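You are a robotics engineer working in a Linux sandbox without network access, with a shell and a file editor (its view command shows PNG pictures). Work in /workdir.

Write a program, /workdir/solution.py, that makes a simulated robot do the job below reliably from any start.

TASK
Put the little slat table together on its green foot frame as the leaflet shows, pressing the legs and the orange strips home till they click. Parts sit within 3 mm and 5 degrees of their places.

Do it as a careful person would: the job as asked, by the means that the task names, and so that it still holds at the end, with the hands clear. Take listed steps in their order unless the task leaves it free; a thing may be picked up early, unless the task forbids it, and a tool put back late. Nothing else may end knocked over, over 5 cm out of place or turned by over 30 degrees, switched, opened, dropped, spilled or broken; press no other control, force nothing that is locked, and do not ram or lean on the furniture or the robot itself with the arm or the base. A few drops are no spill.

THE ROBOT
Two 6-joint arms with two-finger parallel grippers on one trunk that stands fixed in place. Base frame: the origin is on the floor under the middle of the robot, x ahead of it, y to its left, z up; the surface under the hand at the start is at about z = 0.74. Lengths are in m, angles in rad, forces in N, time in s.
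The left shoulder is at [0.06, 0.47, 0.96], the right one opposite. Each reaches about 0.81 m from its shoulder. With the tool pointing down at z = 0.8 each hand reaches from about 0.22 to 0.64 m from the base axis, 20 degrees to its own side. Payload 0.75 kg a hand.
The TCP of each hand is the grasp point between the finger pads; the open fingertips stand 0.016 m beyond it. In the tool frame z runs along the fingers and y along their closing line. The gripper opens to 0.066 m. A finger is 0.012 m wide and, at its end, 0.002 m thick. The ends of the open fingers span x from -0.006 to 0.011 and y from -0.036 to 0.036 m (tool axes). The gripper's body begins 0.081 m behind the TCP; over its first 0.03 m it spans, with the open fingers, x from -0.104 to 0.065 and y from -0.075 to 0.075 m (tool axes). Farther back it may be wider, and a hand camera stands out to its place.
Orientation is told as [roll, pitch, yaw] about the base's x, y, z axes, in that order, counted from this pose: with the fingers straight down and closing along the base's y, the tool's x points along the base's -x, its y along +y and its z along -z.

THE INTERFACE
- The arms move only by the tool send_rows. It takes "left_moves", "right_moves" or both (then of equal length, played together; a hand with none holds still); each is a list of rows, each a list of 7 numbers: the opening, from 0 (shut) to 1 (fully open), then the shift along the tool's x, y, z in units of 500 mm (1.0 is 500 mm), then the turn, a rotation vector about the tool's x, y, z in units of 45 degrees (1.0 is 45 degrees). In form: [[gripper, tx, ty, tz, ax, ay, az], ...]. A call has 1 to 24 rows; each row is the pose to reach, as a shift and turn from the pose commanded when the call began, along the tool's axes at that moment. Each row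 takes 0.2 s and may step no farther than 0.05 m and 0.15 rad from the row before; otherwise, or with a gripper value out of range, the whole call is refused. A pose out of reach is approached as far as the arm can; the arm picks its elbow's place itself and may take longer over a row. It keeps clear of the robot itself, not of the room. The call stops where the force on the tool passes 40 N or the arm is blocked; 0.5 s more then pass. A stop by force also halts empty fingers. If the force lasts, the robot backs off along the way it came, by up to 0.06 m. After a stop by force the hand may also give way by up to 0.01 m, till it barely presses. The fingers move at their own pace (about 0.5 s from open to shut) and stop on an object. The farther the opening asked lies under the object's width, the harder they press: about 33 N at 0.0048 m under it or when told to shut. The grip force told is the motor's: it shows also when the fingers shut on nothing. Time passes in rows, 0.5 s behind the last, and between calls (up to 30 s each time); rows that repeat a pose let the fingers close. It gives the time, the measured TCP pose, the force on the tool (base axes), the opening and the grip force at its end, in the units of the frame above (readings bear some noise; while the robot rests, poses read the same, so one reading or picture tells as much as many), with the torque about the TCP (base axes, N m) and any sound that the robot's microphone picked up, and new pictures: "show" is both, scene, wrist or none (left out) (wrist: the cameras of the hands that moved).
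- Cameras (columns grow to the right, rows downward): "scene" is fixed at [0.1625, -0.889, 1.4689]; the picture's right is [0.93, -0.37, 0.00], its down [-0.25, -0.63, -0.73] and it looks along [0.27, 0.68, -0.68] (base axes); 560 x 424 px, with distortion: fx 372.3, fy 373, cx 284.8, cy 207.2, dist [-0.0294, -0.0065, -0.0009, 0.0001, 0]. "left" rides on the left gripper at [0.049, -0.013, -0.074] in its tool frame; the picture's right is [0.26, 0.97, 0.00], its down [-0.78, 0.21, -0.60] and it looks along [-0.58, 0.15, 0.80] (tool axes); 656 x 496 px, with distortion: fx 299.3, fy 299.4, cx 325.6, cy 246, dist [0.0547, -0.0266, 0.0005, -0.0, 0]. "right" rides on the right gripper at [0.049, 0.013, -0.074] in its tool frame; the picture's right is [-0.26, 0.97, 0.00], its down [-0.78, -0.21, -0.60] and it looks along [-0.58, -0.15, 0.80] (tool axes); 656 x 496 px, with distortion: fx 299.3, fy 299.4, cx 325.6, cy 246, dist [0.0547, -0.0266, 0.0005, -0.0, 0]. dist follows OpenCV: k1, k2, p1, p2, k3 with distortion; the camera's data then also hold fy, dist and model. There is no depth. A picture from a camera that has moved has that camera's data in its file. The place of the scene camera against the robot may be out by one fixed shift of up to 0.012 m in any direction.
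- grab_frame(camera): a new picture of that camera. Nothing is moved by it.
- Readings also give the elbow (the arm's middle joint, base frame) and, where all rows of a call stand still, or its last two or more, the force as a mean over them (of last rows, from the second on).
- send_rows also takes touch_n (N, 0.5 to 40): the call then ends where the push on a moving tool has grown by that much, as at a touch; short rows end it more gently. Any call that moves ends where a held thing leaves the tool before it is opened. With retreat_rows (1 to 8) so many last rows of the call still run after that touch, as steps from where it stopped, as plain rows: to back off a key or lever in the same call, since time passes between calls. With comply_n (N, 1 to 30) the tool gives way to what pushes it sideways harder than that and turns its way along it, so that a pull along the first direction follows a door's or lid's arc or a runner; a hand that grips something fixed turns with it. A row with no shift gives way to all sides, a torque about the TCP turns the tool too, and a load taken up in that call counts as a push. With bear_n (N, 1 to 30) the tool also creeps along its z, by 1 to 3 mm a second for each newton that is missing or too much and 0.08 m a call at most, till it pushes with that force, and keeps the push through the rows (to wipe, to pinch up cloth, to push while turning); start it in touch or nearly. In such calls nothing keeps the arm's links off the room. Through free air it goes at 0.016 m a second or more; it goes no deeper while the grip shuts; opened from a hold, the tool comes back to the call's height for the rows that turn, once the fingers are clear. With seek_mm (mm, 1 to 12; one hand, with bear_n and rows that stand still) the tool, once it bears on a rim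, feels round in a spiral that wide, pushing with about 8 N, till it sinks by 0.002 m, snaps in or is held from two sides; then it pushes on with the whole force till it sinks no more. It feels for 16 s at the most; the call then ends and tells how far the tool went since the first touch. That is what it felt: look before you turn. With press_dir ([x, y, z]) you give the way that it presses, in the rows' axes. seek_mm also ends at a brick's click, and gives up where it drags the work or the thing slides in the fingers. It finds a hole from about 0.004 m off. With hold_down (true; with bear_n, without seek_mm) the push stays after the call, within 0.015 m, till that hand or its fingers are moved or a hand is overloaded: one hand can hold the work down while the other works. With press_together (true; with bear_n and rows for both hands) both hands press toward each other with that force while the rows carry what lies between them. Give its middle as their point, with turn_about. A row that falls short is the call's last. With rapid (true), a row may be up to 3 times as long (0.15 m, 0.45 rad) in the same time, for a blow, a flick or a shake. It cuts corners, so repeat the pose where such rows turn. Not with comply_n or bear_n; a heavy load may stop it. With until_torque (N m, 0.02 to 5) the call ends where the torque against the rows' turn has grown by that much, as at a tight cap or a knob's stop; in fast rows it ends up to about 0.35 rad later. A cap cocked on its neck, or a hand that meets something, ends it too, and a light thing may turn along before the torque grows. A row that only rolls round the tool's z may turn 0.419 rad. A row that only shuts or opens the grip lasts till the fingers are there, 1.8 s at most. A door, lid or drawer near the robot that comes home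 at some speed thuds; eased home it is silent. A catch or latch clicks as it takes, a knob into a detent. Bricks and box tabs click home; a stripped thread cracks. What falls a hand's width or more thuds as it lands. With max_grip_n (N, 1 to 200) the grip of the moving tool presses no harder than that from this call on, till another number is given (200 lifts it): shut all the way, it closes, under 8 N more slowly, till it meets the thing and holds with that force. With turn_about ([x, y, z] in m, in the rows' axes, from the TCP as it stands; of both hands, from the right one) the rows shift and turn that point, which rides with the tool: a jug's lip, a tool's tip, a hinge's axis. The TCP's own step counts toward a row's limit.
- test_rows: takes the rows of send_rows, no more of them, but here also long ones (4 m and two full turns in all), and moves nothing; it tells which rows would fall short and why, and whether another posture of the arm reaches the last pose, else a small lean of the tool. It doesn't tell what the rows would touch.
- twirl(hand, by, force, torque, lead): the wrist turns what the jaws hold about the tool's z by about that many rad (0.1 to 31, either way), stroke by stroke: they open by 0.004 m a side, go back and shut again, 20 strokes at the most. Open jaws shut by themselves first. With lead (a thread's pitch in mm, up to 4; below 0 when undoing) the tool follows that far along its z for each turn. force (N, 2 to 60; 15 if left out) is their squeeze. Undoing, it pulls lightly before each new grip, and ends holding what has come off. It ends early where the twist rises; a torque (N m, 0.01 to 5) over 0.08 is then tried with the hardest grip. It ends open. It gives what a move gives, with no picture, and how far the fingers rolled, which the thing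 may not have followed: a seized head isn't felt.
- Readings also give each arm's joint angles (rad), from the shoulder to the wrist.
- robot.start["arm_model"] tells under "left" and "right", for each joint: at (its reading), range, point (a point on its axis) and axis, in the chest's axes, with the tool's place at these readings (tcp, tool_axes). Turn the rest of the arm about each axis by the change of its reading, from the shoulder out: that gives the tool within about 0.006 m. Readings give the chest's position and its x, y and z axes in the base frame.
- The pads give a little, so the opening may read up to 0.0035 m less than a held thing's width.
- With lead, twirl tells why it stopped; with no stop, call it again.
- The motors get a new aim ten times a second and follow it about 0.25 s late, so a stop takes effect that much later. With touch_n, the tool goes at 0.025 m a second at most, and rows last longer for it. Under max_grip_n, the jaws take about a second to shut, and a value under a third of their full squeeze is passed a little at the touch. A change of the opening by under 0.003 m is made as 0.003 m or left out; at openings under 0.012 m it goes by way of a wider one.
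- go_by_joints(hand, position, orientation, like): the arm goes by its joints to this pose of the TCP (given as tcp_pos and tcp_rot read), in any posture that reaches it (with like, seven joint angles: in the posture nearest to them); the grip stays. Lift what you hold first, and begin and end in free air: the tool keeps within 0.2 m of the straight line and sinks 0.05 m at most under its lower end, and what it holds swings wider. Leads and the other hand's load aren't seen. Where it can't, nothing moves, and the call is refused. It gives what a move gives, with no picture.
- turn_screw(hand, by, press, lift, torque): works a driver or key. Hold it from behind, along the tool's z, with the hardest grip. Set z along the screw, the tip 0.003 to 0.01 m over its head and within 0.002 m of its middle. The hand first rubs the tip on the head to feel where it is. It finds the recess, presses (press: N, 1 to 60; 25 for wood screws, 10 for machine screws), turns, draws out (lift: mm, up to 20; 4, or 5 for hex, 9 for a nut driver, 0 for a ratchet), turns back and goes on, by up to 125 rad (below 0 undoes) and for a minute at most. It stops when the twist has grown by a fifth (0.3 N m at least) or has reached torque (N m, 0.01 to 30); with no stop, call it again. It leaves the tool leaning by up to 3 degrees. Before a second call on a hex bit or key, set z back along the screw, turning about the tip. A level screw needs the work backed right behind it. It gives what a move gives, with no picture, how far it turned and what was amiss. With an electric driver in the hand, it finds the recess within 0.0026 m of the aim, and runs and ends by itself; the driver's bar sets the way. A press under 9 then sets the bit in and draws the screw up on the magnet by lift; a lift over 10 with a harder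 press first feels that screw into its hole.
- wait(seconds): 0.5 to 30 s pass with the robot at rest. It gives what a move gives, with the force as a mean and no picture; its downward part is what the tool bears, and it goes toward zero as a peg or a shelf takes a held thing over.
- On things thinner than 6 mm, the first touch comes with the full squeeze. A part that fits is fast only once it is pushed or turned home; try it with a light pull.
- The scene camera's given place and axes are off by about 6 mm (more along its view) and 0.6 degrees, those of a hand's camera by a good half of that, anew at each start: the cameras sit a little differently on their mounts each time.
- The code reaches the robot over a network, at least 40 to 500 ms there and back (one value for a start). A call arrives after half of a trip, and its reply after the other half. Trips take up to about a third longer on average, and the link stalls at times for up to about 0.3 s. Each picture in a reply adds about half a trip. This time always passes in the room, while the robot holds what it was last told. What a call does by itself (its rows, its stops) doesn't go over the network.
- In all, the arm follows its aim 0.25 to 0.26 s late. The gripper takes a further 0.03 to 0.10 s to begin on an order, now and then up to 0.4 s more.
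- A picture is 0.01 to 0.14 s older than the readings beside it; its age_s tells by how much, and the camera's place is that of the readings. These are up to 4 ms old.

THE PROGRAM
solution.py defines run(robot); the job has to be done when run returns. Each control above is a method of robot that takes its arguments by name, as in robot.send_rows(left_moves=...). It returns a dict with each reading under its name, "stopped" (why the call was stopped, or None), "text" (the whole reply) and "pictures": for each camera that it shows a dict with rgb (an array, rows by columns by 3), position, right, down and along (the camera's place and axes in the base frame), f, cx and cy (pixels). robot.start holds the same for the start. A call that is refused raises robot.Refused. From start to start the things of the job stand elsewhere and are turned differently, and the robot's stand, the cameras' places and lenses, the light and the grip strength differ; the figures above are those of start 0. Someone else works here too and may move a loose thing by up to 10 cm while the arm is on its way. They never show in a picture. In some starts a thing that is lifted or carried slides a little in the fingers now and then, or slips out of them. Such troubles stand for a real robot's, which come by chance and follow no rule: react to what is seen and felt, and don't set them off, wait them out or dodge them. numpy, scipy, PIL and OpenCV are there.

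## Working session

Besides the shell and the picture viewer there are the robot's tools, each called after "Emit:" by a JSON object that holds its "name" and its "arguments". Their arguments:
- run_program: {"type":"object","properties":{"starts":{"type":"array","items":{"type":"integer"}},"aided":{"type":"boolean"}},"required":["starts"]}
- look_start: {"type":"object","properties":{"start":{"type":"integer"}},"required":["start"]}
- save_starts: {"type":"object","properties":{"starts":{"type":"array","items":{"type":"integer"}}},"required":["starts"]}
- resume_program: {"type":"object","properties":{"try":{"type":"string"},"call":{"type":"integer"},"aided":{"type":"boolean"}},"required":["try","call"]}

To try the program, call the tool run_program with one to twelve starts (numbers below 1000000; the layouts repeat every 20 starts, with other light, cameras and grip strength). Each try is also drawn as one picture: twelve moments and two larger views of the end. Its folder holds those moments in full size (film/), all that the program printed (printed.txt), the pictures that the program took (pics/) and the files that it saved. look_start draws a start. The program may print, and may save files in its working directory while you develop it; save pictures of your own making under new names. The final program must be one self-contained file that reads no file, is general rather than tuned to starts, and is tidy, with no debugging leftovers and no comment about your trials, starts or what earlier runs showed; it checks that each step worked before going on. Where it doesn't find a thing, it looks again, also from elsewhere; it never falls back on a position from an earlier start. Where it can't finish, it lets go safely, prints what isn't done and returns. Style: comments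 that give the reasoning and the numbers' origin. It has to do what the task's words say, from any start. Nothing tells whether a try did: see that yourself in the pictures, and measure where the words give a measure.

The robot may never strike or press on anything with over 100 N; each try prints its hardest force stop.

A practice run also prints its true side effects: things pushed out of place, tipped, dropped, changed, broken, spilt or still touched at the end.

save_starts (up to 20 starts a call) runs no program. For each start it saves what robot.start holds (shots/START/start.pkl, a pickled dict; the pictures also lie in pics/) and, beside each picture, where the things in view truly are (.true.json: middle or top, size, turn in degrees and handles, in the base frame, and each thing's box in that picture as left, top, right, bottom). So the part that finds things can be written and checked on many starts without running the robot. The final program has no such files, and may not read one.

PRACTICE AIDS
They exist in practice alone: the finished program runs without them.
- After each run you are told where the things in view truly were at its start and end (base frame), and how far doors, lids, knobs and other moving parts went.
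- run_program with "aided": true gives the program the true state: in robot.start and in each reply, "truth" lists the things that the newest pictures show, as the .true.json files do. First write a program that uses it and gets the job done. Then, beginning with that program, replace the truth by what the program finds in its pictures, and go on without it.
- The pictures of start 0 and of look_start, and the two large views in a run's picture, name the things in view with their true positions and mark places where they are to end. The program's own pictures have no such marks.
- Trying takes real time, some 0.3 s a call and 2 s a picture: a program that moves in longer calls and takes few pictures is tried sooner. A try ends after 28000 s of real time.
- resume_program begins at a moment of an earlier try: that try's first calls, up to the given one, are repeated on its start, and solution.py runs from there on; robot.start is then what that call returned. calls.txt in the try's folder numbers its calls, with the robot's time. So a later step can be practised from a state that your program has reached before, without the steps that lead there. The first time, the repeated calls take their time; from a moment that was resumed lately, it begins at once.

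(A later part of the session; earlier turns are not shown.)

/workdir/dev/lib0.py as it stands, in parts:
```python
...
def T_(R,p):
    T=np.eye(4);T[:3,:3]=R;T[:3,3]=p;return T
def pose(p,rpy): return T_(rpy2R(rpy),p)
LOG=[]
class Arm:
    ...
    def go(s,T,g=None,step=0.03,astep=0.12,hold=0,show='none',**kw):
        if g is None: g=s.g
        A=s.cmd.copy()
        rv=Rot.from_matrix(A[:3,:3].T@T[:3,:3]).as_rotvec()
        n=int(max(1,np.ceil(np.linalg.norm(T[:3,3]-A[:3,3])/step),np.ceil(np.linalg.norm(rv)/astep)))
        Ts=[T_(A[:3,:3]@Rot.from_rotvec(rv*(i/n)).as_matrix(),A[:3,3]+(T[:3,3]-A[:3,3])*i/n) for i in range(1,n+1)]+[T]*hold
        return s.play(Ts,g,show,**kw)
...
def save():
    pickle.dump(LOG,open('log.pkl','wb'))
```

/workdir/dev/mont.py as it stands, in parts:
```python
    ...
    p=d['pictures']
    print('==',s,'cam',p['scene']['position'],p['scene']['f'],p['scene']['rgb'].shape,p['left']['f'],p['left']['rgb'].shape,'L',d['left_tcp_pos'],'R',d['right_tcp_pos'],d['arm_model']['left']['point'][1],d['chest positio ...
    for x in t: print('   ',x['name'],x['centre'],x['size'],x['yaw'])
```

View /workdir/runs/003_start0/film.png

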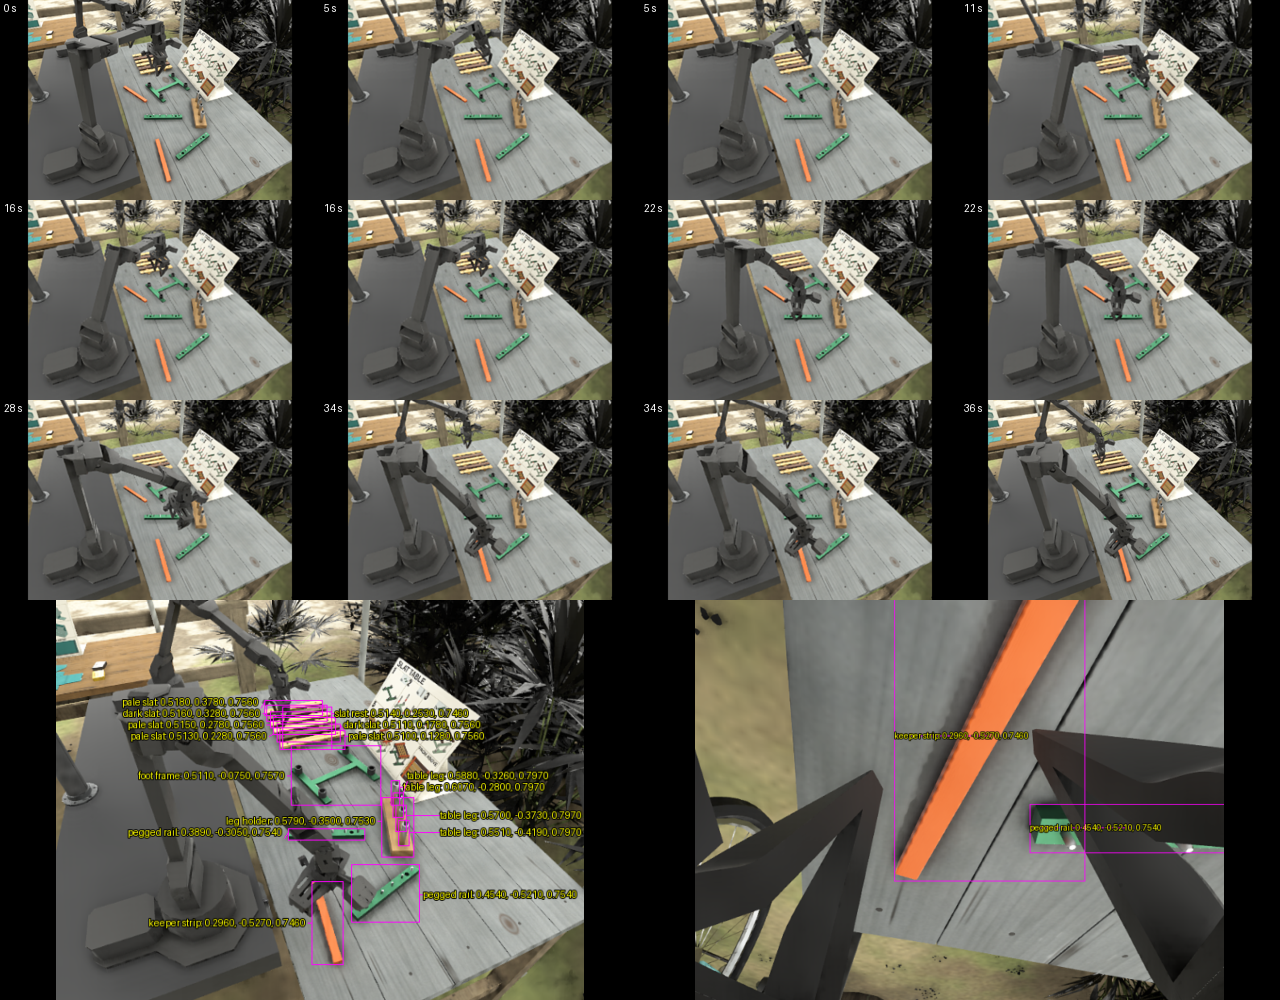

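```bash
cd /workdir; cat > dev/mm.py <<'E'
import sys,cv2,numpy as np
# usage: mm.py out cols scale rot files...
out,cols,sc,rot=sys.argv[1],int(sys.argv[2]),float(sys.argv[3]),int(sys.argv[4])
ims=[]
for f in sys.argv[5:]:
    im=cv2.imread(f)
    if rot: im=im[::-1,::-1].copy()
    im=cv2.resize(im,(int(656*sc),int(496*sc)),interpolation=cv2.INTER_CUBIC if sc>=1 else cv2.INTER_AREA)
    cv2.putText(im,f.split('/')[-1][:-4],(5,18),0,0.6,(0,255,255),2)
    ims.append(im)
while len(ims)%cols: ims.append(ims[0]*0)
cv2.imwrite(out,np.vstack([np.hstack(ims[i:i+cols]) for i in range(0,len(ims),cols)]))
E
P=runs/003_start0/pics; python3 dev/mm.py v/a.png 2 1.5 1 $P/005_right.png $P/006_right.png $P/008_right.png $P/004_right.png;  python3 dev/mm.py v/b.png 3 1 0 $P/010_right.png $P/012_right.png $P/013_right.png $P/014_right.png $P/016_right.png $P/017_right.png $P/018_right.png $P/021_left.png $P/023_left.png
```

```text
(no output)
```

View /workdir/v/a.png

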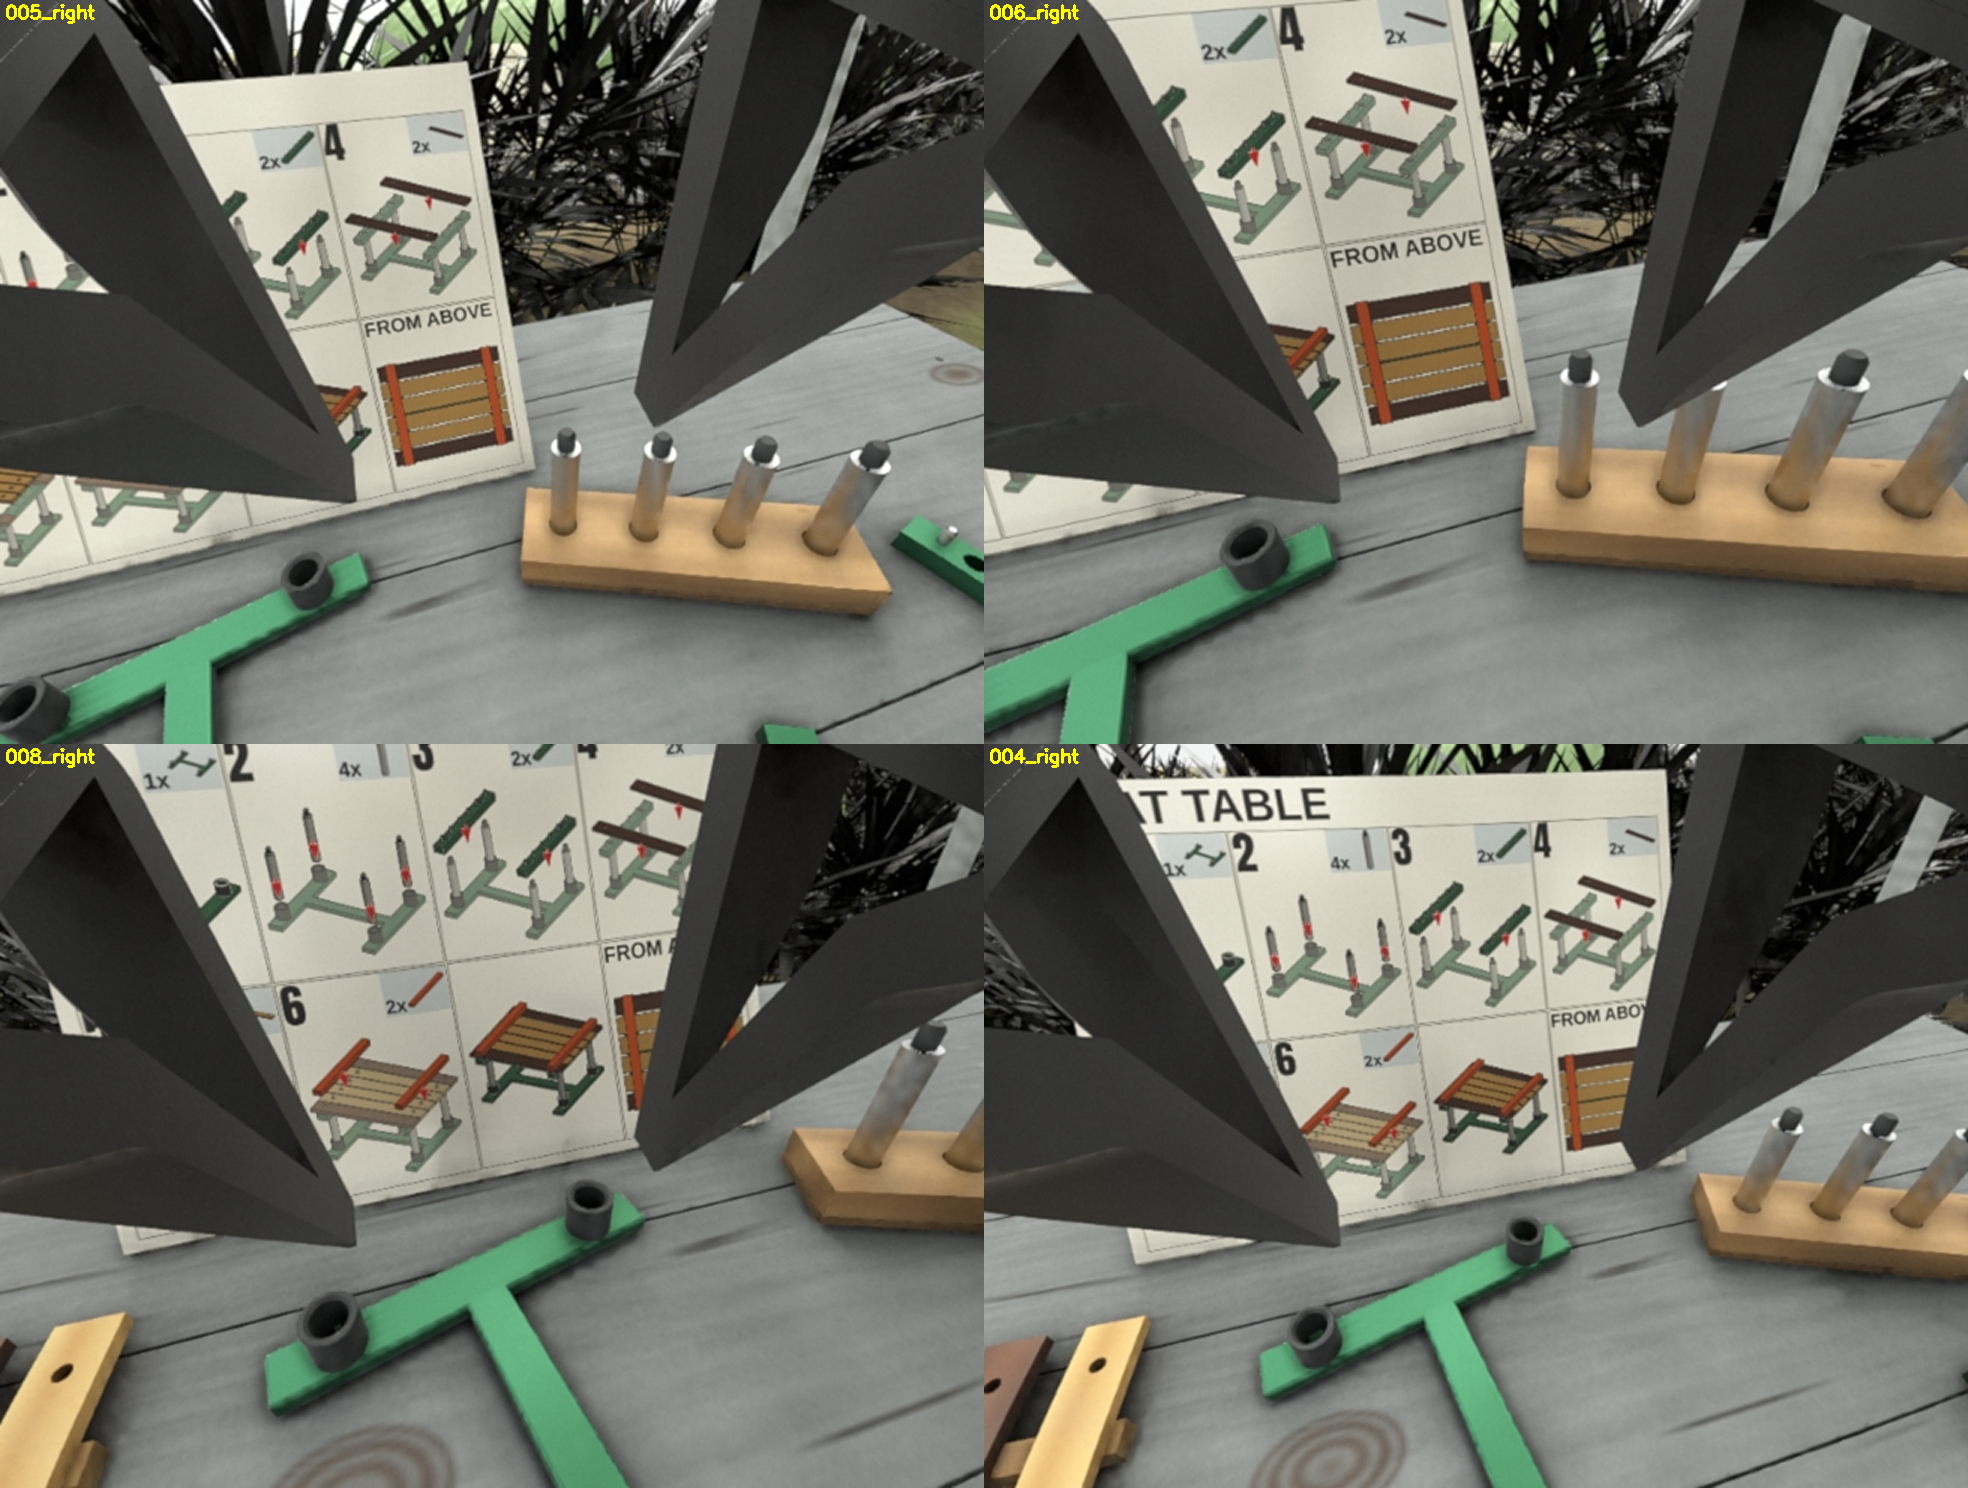

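View /workdir/v/b.png

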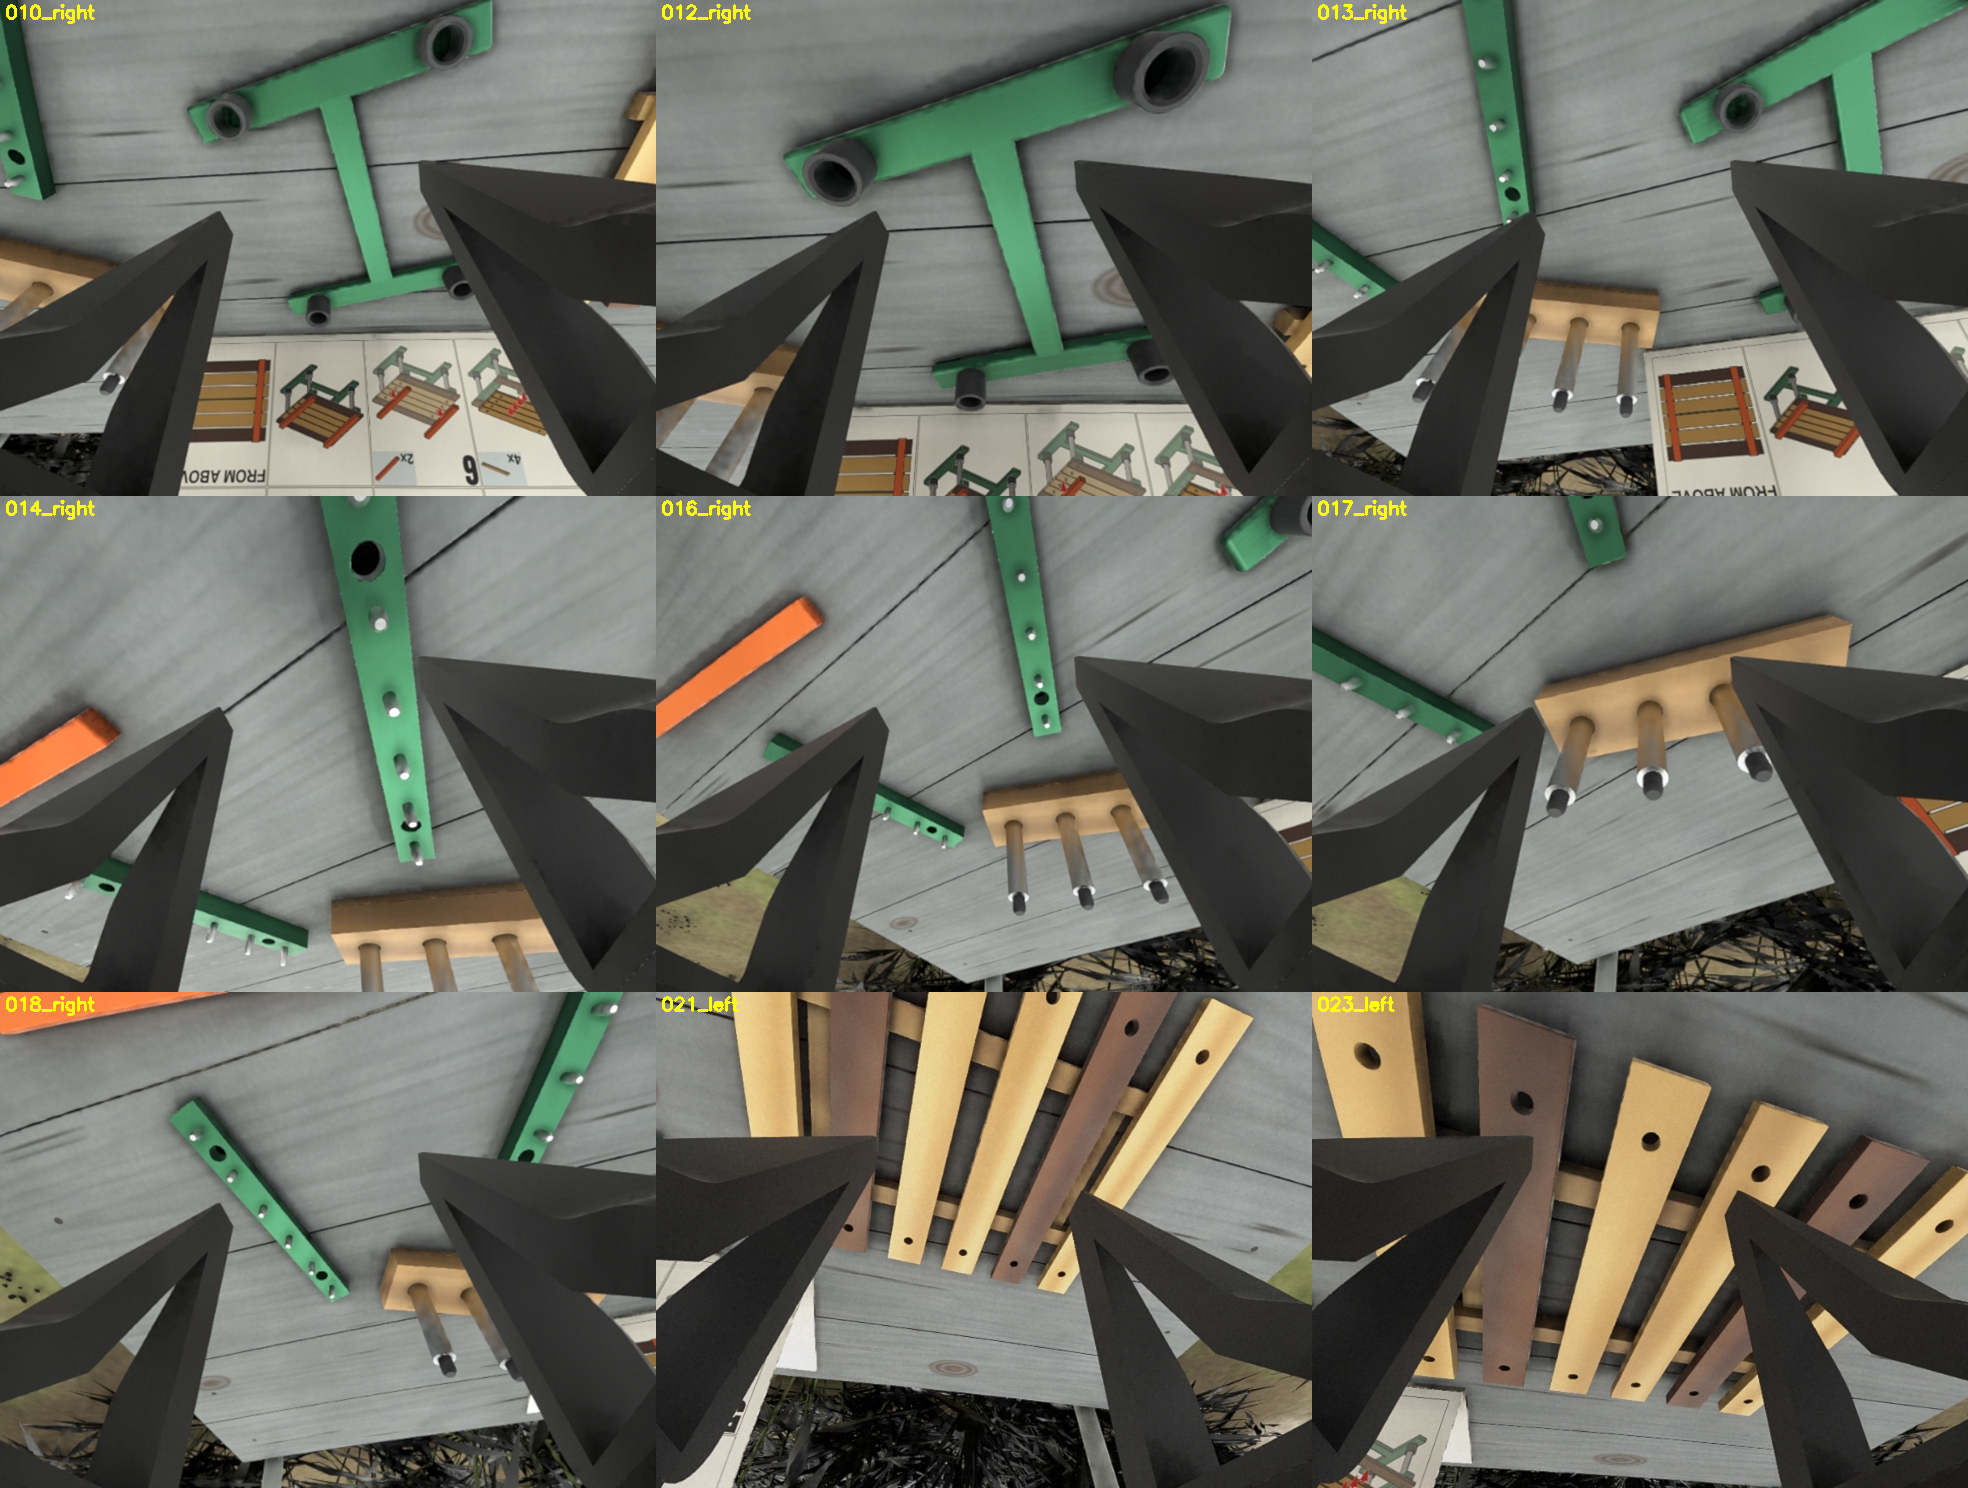

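```bash
cd /workdir; cat > dev/crop.py <<'E'
import sys,cv2,numpy as np
# crop.py out scale w h  file x y  file x y ...
out,sc,w,h=sys.argv[1],int(sys.argv[2]),int(sys.argv[3]),int(sys.argv[4])
a=sys.argv[5:];ims=[]
for i in range(0,len(a),3):
    im=cv2.copyMakeBorder(cv2.imread(a[i]),300,300,300,300,0);x,y=int(a[i+1])+300,int(a[i+2])+300
    ims.append(cv2.resize(im[y-h//2:y+h//2,x-w//2:x+w//2],None,fx=sc,fy=sc,interpolation=cv2.INTER_NEAREST))
cols=min(len(ims),max(1,1600//(w*sc)))
while len(ims)%cols: ims.append(ims[0]*0)
cv2.imwrite(out,np.vstack([np.hstack(ims[i:i+cols]) for i in range(0,len(ims),cols)]))
E
P=runs/003_start0/pics; python3 dev/crop.py v/a.png 4 130 120 $P/012_right.png 510 65 $P/014_right.png 372 90 $P/017_right.png 345 270 $P/023_left.png 345 125 $P/014_right.png 405 320 $P/012_right.png 330 375
```

```text
(no output)
```

View /workdir/v/a.png

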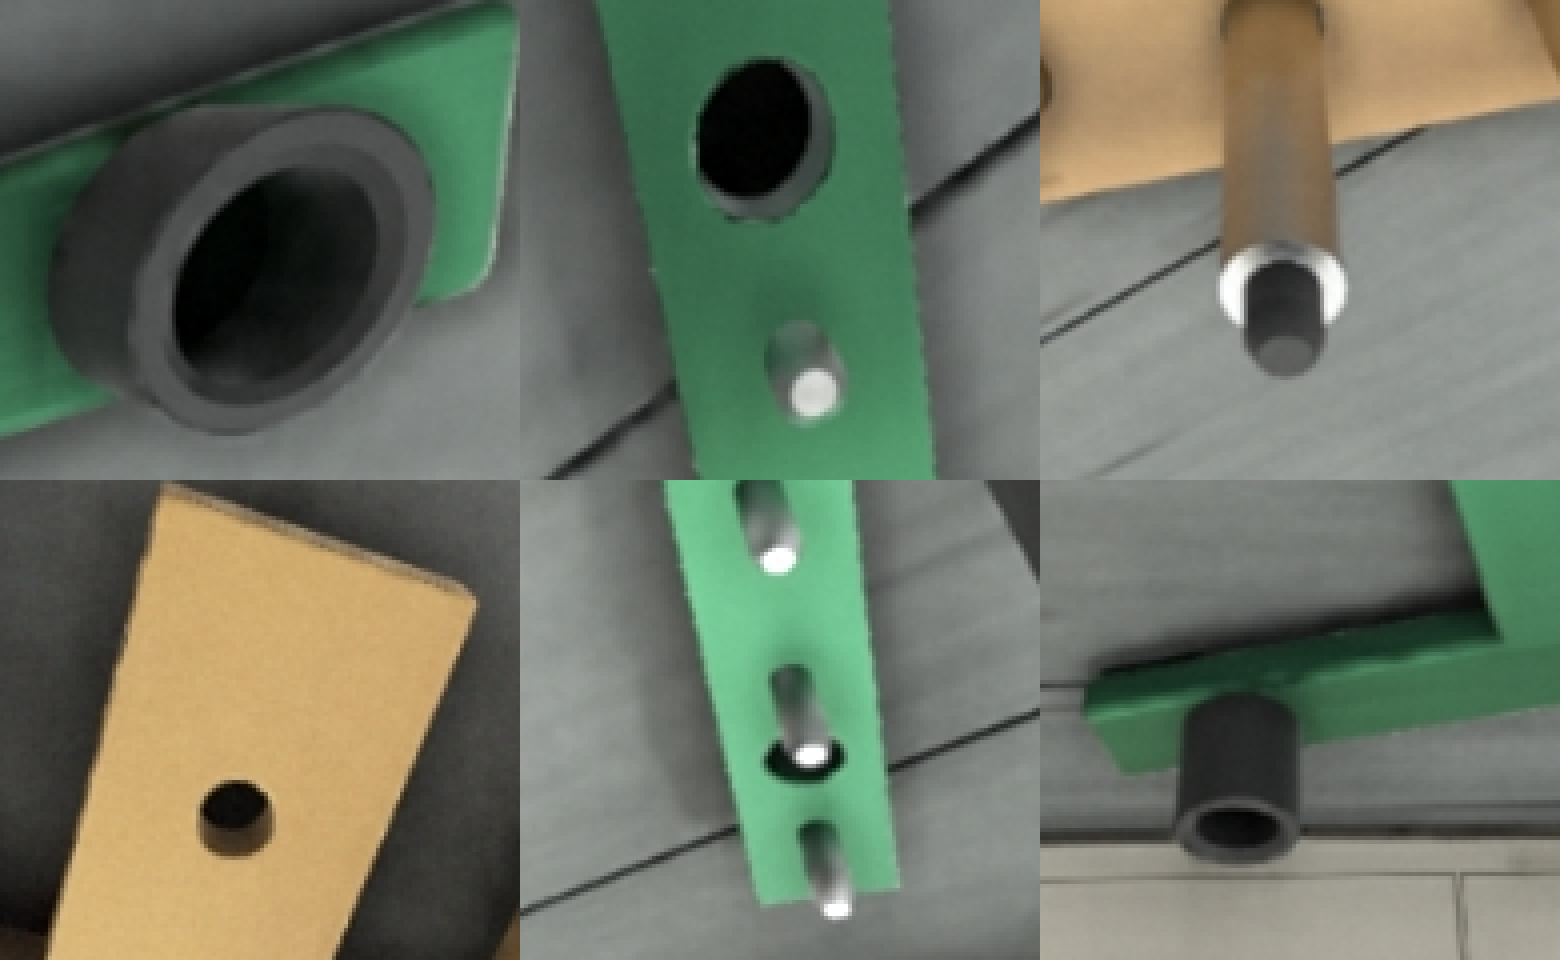

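```bash
cd /workdir; cat > dev/kin0.py <<'E'
import pickle, numpy as np
from scipy.spatial.transform import Rotation as Rot
np.set_printoptions(precision=4,suppress=True,linewidth=160)
for s in [0,1,2,5]:
    d=pickle.load(open(f'shots/{s}/start.pkl','rb'))
    for side in ['left','right']:
        m=d['arm_model'][side]
        P=np.array(m['point']);A=np.array(m['axis']);q=np.array(m['at'])
        T=np.eye(4);T[:3,:3]=np.array(m['tool_axes']).T;T[:3,3]=m['tcp']
        # undo to zero pose
        M=np.eye(4);Z=[]
        for j in range(7):
            if j==2: continue
            p=M[:3,:3]@P[j]+M[:3,3];a=M[:3,:3]@A[j];a/=np.linalg.norm(a)
            Z.append(np.r_[p,a])
            R=Rot.from_rotvec(-q[j]*a).as_matrix();S=np.eye(4);S[:3,:3]=R;S[:3,3]=p-R@p
            M=S@M
        print(s,side);
        if s<1: print(np.array(Z))
        print((M@T)[:3].ravel())
        c=d['pictures'][side]
        R=Rot.from_euler('xyz',d[side+'_tcp_rot']).as_matrix()@np.diag([-1,1,-1])
        print(' cam',R.T@(c['position']-d[side+'_tcp_pos']),(R.T@np.c_[c['right'],c['down'],c['along']]).T.ravel(),c['f'],c['fy'],c['cx'],c['cy'],c['dist'])
E
python3 dev/kin0.py
```

```text
0 left
[[ 0.06    0.47   -0.048   0.      0.     -1.    ]
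 [ 0.06    0.47    0.      0.0001  1.      0.    ]
 [ 0.1196  0.47    0.3     0.0001  1.      0.    ]
 [ 0.1196  0.47    0.5    -0.0001 -0.     -1.    ]
 [ 0.1196  0.47    0.6    -0.0001  1.      0.    ]
 [ 0.1197  0.47    0.7047 -0.      0.0001 -1.    ]]
[ 1.      0.0007 -0.0008  0.1196 -0.0007  1.     -0.0001  0.4701  0.0008  0.      1.      0.7997]
 cam [ 0.0478 -0.0127 -0.0736] [ 0.2561  0.9667 -0.0015 -0.7753  0.2044 -0.5977 -0.5774  0.1541  0.8017] 299.3 299.4 325.6 246.0 [ 0.0547 -0.0266  0.0005 -0.      0.    ]
0 right
[[ 0.06   -0.47   -0.0481  0.      0.      1.    ]
 [ 0.06   -0.47    0.      0.      1.      0.    ]
 [ 0.1195 -0.47    0.3     0.      1.     -0.    ]
 [ 0.1195 -0.47    0.4999  0.      0.      1.    ]
 [ 0.1195 -0.47    0.6     0.      1.      0.    ]
 [ 0.1195 -0.47    0.7047 -0.      0.      1.    ]]
[ 1.     -0.0008 -0.0008  0.1194  0.0008  1.     -0.     -0.47    0.0008  0.0001  1.      0.7997]
 cam [ 0.0488  0.0127 -0.0739] [-0.2556  0.9667 -0.0011 -0.7758 -0.2058 -0.5965 -0.5769 -0.1516  0.8027] 299.3 299.4 325.6 246.0 [ 0.0547 -0.0266  0.0005 -0.      0.    ]
1 left
[ 1.      0.0009 -0.0008  0.1195 -0.0009  1.     -0.      0.47    0.0008 -0.      1.      0.7997]
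 cam [ 0.0481 -0.0132 -0.0736] [ 0.2556  0.9668  0.0008 -0.7766  0.2058 -0.5953 -0.5758  0.1515  0.8034] 299.3 299.4 325.6 246.0 [ 0.0547 -0.0266  0.0005 -0.      0.    ]
1 right
[ 1.     -0.0008 -0.0009  0.1194  0.0008  1.      0.     -0.47    0.0008 -0.      1.      0.7998]
 cam [ 0.049   0.0127 -0.074 ] [-0.257   0.9664  0.0008 -0.7764 -0.2059 -0.5955 -0.5754 -0.1538  0.8032] 299.3 299.4 325.6 246.0 [ 0.0547 -0.0266  0.0005 -0.      0.    ]
2 left
[ 1.      0.0007 -0.0008  0.1194 -0.0007  1.     -0.      0.4699  0.0009  0.0001  1.      0.7997]
 cam [ 0.0489 -0.012  -0.0737] [ 0.2549  0.967   0.0017 -0.7748  0.2054 -0.5978 -0.5785  0.1511  0.8016] 299.3 299.4 325.6 246.0 [ 0.0547 -0.0266  0.0005 -0.      0.    ]
2 right
[ 1.     -0.0008 -0.0009  0.1194  0.0008  1.      0.     -0.47    0.0009 -0.      1.      0.7997]
 cam [ 0.0482  0.0127 -0.0739] [-0.2564  0.9666  0.0004 -0.7747 -0.2052 -0.5982 -0.578  -0.1536  0.8014] 299.3 299.4 325.6 246.0 [ 0.0547 -0.0266  0.0005 -0.      0.    ]
5 left
[ 1.      0.0009 -0.0009  0.1196 -0.0009  1.      0.0001  0.47    0.0009 -0.      1.      0.7998]
 cam [ 0.0484 -0.0138 -0.0738] [ 0.2556  0.9667 -0.0008 -0.7769  0.205  -0.5953 -0.5753  0.1528  0.8035] 299.3 299.4 325.6 246.0 [ 0.0547 -0.0266  0.0005 -0.      0.    ]
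5 right
[ 1.     -0.0008 -0.0008  0.1195  0.0008  1.      0.0001 -0.4699  0.0007 -0.0001  1.      0.7998]
 cam [ 0.0489  0.0132 -0.074 ] [-0.2566  0.9665 -0.0007 -0.7755 -0.2062 -0.5967 -0.5769 -0.1526  0.8024] 299.3 299.4 325.6 246.0 [ 0.0547 -0.0266  0.0005 -0.      0.    ]
```

```bash
cd /workdir; cat >> dev/lib0.py <<'E'
def Rz(a): c,s=np.cos(a),np.sin(a); return np.array([[c,-s,0],[s,c,0],[0,0,1.]])
def Ry(a): c,s=np.cos(a),np.sin(a); return np.array([[c,0,s],[0,1.,0],[-s,0,c]])
def Rx(a): c,s=np.cos(a),np.sin(a); return np.array([[1.,0,0],[0,c,-s],[0,s,c]])
SH={'left':np.array([0.06,0.47,0.96]),'right':np.array([0.06,-0.47,0.96])}
UP=np.array([0.05955,0,0.3]);FORE=0.3;HAND=0.1997
def fk(side,q):
    R1=Rz(q[0])@Ry(q[1]);R2=R1@Ry(q[2]);R=R2@Rz(q[3])@Ry(q[4])@Rz(q[5])
    return T_(R,SH[side]+R1@UP+R2[:,2]*FORE+R[:,2]*HAND)
def ik(side,T):
    w=T[:3,3]-HAND*T[:3,2]-SH[side]
    q0=np.arctan2(w[1],w[0]);r=np.hypot(w[0],w[1]);d=np.linalg.norm(w)
    a=np.linalg.norm(UP);b=np.arctan2(UP[0],UP[2])
    c=(d*d-a*a-FORE**2)/(2*a*FORE)
    if abs(c)>1: return None
    e=np.arccos(c)
    q1=np.arctan2(r,w[2])-np.arctan2(FORE*np.sin(e),a+FORE*np.cos(e))-b
    q2=e+b
    M=(Rz(q0)@Ry(q1+q2)).T@T[:3,:3]
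    return np.array([q0,q1,q2,np.arctan2(M[1,2],M[0,2]),np.arccos(np.clip(M[2,2],-1,1)),np.arctan2(M[2,1],-M[2,0])])
def joints(side,r):
    q=np.array(r[side+'_joint angles'])[[0,1,3,4,5,6]]
    return q*([1,1,1,1,1,1] if side=='right' else [-1,1,1,-1,1,-1])
E
cat > dev/e2.py <<'E'
def run(robot):
    R=Arm(robot,'right');L=Arm(robot,'left')
    L.go(pose([0.35,0.45,1.0],[0,0,0]))
    T0=pose([0.42,-0.15,0.90],[0,0,0.3])
    R.go(T0)
    q0=ik('right',T0)
    amp=np.array([.02,.02,.02,.03,.03,.03])
    seq=list(np.arange(0,1.01,0.125))+list(np.arange(0.875,-1.01,-0.125))+list(np.arange(-0.875,0.01,0.125))
    for a in seq:
        R.go(fk('right',q0+amp*a))
    for i in range(3):
        R.r=robot.wait(seconds=2);LOG.append(('right',R.cmd.copy(),R.r))
    rng=np.random.default_rng(0)
    for i in range(40):
        R.go(fk('right',q0+amp*rng.uniform(-1,1,6)*(3 if i%4==0 else 1)))
    for p in [[0.3,-0.3,0.9],[0.25,-0.4,0.9],[0.55,-0.3,0.92],[0.42,-0.05,0.88]]:
        T0=pose(p,[0,0,0.3]);R.go(T0);q0=ik('right',T0)
        for i in range(10):
            R.go(fk('right',q0+amp*rng.uniform(-1,1,6)*1.5))
    save()
E
cat dev/lib0.py dev/e2.py > solution.py
```

```text
(no output)
```

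Emit:
{"name": "run_program", "arguments": {"starts": [0,20]}}

```text
start 0: the program ran to its end; ended at 117 s after 122 calls; force stops 0; side effects: none; picture: runs/004_start0/film.png
truly, at the start (base frame, m): foot frame middle [0.511, -0.075, 0.757], turned 13.0 degrees; pegged rail middle [0.389, -0.305, 0.754], turned -111.0 degrees; pegged rail middle [0.454, -0.521, 0.754], turned -73.0 degrees; dark slat middle [0.516, 0.328, 0.756], turned -2.0 degrees; pale slat middle [0.518, 0.378, 0.756], turned -2.0 degrees; pale slat middle [0.515, 0.278, 0.756], turned -2.0 degrees; pale slat middle [0.513, 0.228, 0.756], turned -2.0 degrees; pale slat middle [0.51, 0.128, 0.756], turned -2.0 degrees; dark slat middle [0.511, 0.178, 0.756], turned -2.0 degrees; table leg middle [0.607, -0.28, 0.797], turned -112.0 degrees; table leg middle [0.588, -0.326, 0.797], turned -112.0 degrees; table leg middle [0.57, -0.373, 0.797], turned -112.0 degrees; table leg middle [0.551, -0.419, 0.797], turned -112.0 degrees; keeper strip middle [0.297, -0.06, 0.746], turned 26.0 degrees; keeper strip middle [0.296, -0.527, 0.746], turned -7.0 degrees; slat rest middle [0.514, 0.253, 0.746], turned -92.0 degrees
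truly, at the end (base frame, m): foot frame middle [0.511, -0.075, 0.757], turned 13.0 degrees; pegged rail middle [0.389, -0.305, 0.754], turned -111.0 degrees; pegged rail middle [0.454, -0.521, 0.754], turned -73.0 degrees; dark slat middle [0.516, 0.328, 0.756], turned -2.0 degrees; pale slat middle [0.518, 0.378, 0.756], turned -2.0 degrees; pale slat middle [0.515, 0.278, 0.756], turned -2.0 degrees; pale slat middle [0.513, 0.228, 0.756], turned -2.0 degrees; pale slat middle [0.51, 0.128, 0.756], turned -2.0 degrees; dark slat middle [0.511, 0.178, 0.756], turned -2.0 degrees; table leg middle [0.607, -0.28, 0.797], turned -112.0 degrees; table leg middle [0.588, -0.326, 0.797], turned -112.0 degrees; table leg middle [0.57, -0.373, 0.797], turned -112.0 degrees; table leg middle [0.551, -0.419, 0.797], turned -112.0 degrees; keeper strip middle [0.297, -0.06, 0.746], turned 26.0 degrees; keeper strip middle [0.296, -0.527, 0.746], turned -7.0 degrees; table leaflet middle [0.774, -0.076, 0.873], turned -91.0 degrees

start 20: the program ran to its end; ended at 118 s after 122 calls; force stops 0; side effects: none; picture: runs/004_start20/film.png
truly, at the start (base frame, m): foot frame middle [0.511, -0.075, 0.757], turned 13.0 degrees; pegged rail middle [0.389, -0.305, 0.754], turned -111.0 degrees; pegged rail middle [0.454, -0.521, 0.754], turned -73.0 degrees; dark slat middle [0.516, 0.328, 0.756], turned -2.0 degrees; pale slat middle [0.518, 0.378, 0.756], turned -2.0 degrees; pale slat middle [0.515, 0.278, 0.756], turned -2.0 degrees; pale slat middle [0.513, 0.228, 0.756], turned -2.0 degrees; pale slat middle [0.51, 0.128, 0.756], turned -2.0 degrees; dark slat middle [0.511, 0.178, 0.756], turned -2.0 degrees; table leg middle [0.607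, -0.28, 0.797], turned -112.0 degrees; table leg middle [0.588, -0.327, 0.797], turned -112.0 degrees; table leg middle [0.57, -0.373, 0.797], turned -112.0 degrees; table leg middle [0.551, -0.419, 0.797], turned -112.0 degrees; keeper strip middle [0.297, -0.061, 0.746], turned 26.0 degrees; keeper strip middle [0.296, -0.527, 0.746], turned -7.0 degrees; slat rest middle [0.514, 0.253, 0.746], turned -92.0 degrees
truly, at the end (base frame, m): foot frame middle [0.511, -0.075, 0.757], turned 13.0 degrees; pegged rail middle [0.389, -0.305, 0.754], turned -111.0 degrees; pegged rail middle [0.454, -0.521, 0.754], turned -73.0 degrees; dark slat middle [0.516, 0.328, 0.756], turned -2.0 degrees; pale slat middle [0.518, 0.378, 0.756], turned -2.0 degrees; pale slat middle [0.515, 0.278, 0.756], turned -2.0 degrees; pale slat middle [0.513, 0.228, 0.756], turned -2.0 degrees; pale slat middle [0.51, 0.128, 0.756], turned -2.0 degrees; dark slat middle [0.511, 0.178, 0.756], turned -2.0 degrees; table leg middle [0.607, -0.28, 0.797], turned -112.0 degrees; table leg middle [0.588, -0.327, 0.797], turned -112.0 degrees; table leg middle [0.57, -0.373, 0.797], turned -112.0 degrees; table leg middle [0.551, -0.419, 0.797], turned -112.0 degrees; keeper strip middle [0.297, -0.061, 0.746], turned 26.0 degrees; keeper strip middle [0.296, -0.527, 0.746], turned -7.0 degrees; table leaflet middle [0.774, -0.077, 0.873], turned -91.0 degrees
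```

```bash
cd /workdir; cat > dev/a2.py <<'E'
import sys;sys.path.insert(0,'dev')
from lib0 import *
np.set_printoptions(precision=1,suppress=True,linewidth=180)
import matplotlib; matplotlib.use('Agg'); import matplotlib.pyplot as plt
fig,ax=plt.subplots(4,3,figsize=(16,12))
for k,run in enumerate(['004_start0','004_start20']):
    L=pickle.load(open(f'runs/{run}/log.pkl','rb'))[1:]
    qc=np.array([ik('right',c) for s,c,r in L]);qm=np.array([ik('right',pose(r['right_tcp_pos'],r['right_tcp_rot'])) for s,c,r in L]);qr=np.array([joints('right',r) for s,c,r in L])
    print(np.mean(qm-qr,0)*1000,np.std(qm-qr,0)*1000)
    for j in range(6):
        a=ax[j//3][j%3];a.plot((qc[:37,j]-qc[0,j])*1000,(qm[:37,j]-qc[0,j])*1000,'.-');a.grid(True)
        a=ax[2+j//3][j%3];a.plot((qc[37:,j]-qm[36:-1,j])*1000,(qm[37:,j]-qc[37:,j])*1000,'.');a.grid(True);a.set_xlim(-100,100)
plt.tight_layout();plt.savefig('v/a.png',dpi=90)
E
python3 dev/a2.py
```

```text
Traceback (most recent call last):
  File "/workdir/dev/a2.py", line 4, in <module>
    import matplotlib; matplotlib.use('Agg'); import matplotlib.pyplot as plt
    ^^^^^^^^^^^^^^^^^
ModuleNotFoundError: No module named 'matplotlib'
```

```bash
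cd /workdir; cat > dev/plot.py <<'E'
import cv2,numpy as np
COL=[(200,0,0),(0,0,220),(0,150,0),(0,140,200),(160,0,160),(100,100,100)]
def panel(series,title='',w=480,h=280,xlim=None,ylim=None):
    im=np.full((h,w,3),255,np.uint8)
    X=np.concatenate([np.asarray(s[0],float) for s in series]);Y=np.concatenate([np.asarray(s[1],float) for s in series])
    x0,x1=xlim or (X.min(),X.max()+1e-9);y0,y1=ylim or (Y.min(),Y.max()+1e-9)
    f=lambda x,y:(int(45+(x-x0)/(x1-x0)*(w-55)),int(h-22-(y-y0)/(y1-y0)*(h-42)))
    def ticks(a,b):
        s=10**np.floor(np.log10((b-a)/4));s*=[m for m in (1,2,5,10) if (b-a)/(s*m)<=8][0]
        return np.arange(np.ceil(a/s)*s,b,s)
    for t in ticks(x0,x1): cv2.line(im,f(t,y0),f(t,y1),(220,220,220));cv2.putText(im,f'{t:.3g}',(f(t,y0)[0]-10,h-6),0,.38,(0,0,0))
    for t in ticks(y0,y1): cv2.line(im,f(x0,t),f(x1,t),(220,220,220));cv2.putText(im,f'{t:.3g}',(2,f(x0,t)[1]+4),0,.38,(0,0,0))
    for k,s in enumerate(series):
        P=[f(x,y) for x,y in zip(s[0],s[1])]
        for p in P: cv2.circle(im,p,2,COL[k%6],-1)
        if len(s)>2:
            for a,b in zip(P,P[1:]): cv2.line(im,a,b,COL[k%6],1,cv2.LINE_AA)
    cv2.putText(im,title,(50,14),0,.5,(0,0,0))
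    return im
def grid(ps,cols,out):
    ps=list(ps)
    while len(ps)%cols: ps.append(ps[0]*0+255)
    cv2.imwrite(out,np.vstack([np.hstack(ps[i:i+cols]) for i in range(0,len(ps),cols)]))
E
cat > dev/a2.py <<'E'
import sys;sys.path.insert(0,'dev')
from lib0 import *
from plot import *
np.set_printoptions(precision=2,suppress=True,linewidth=180)
S=[[] for i in range(12)]
for k,run in enumerate(['004_start0','004_start20']):
    L=pickle.load(open(f'runs/{run}/log.pkl','rb'))[1:]
    qc=np.array([ik('right',c) for s,c,r in L]);qm=np.array([ik('right',pose(r['right_tcp_pos'],r['right_tcp_rot'])) for s,c,r in L]);qr=np.array([joints('right',r) for s,c,r in L])
    print(np.mean(qm-qr,0)*1000,np.std(qm-qr,0)*1000)
    for j in range(6):
        S[j].append(((qc[:37,j]-qc[0,j])*1000,(qm[:37,j]-qc[0,j])*1000,1))
        S[6+j].append(((qc[37:,j]-qm[36:-1,j])*1000,(qm[37:,j]-qc[37:,j])*1000))
grid([panel(s,str(i%6),xlim=(-100,100) if i>5 else None) for i,s in enumerate(S)],3,'v/a.png')
E
python3 dev/a2.py
```

```text
[ 0.02 -0.17  0.56 -0.3  -0.9   0.98] [0.76 0.77 1.12 0.91 1.08 1.16]
[-0.13 -0.34  0.48 -0.37 -0.98  1.03] [0.76 0.86 1.   0.85 1.15 1.1 ]
```

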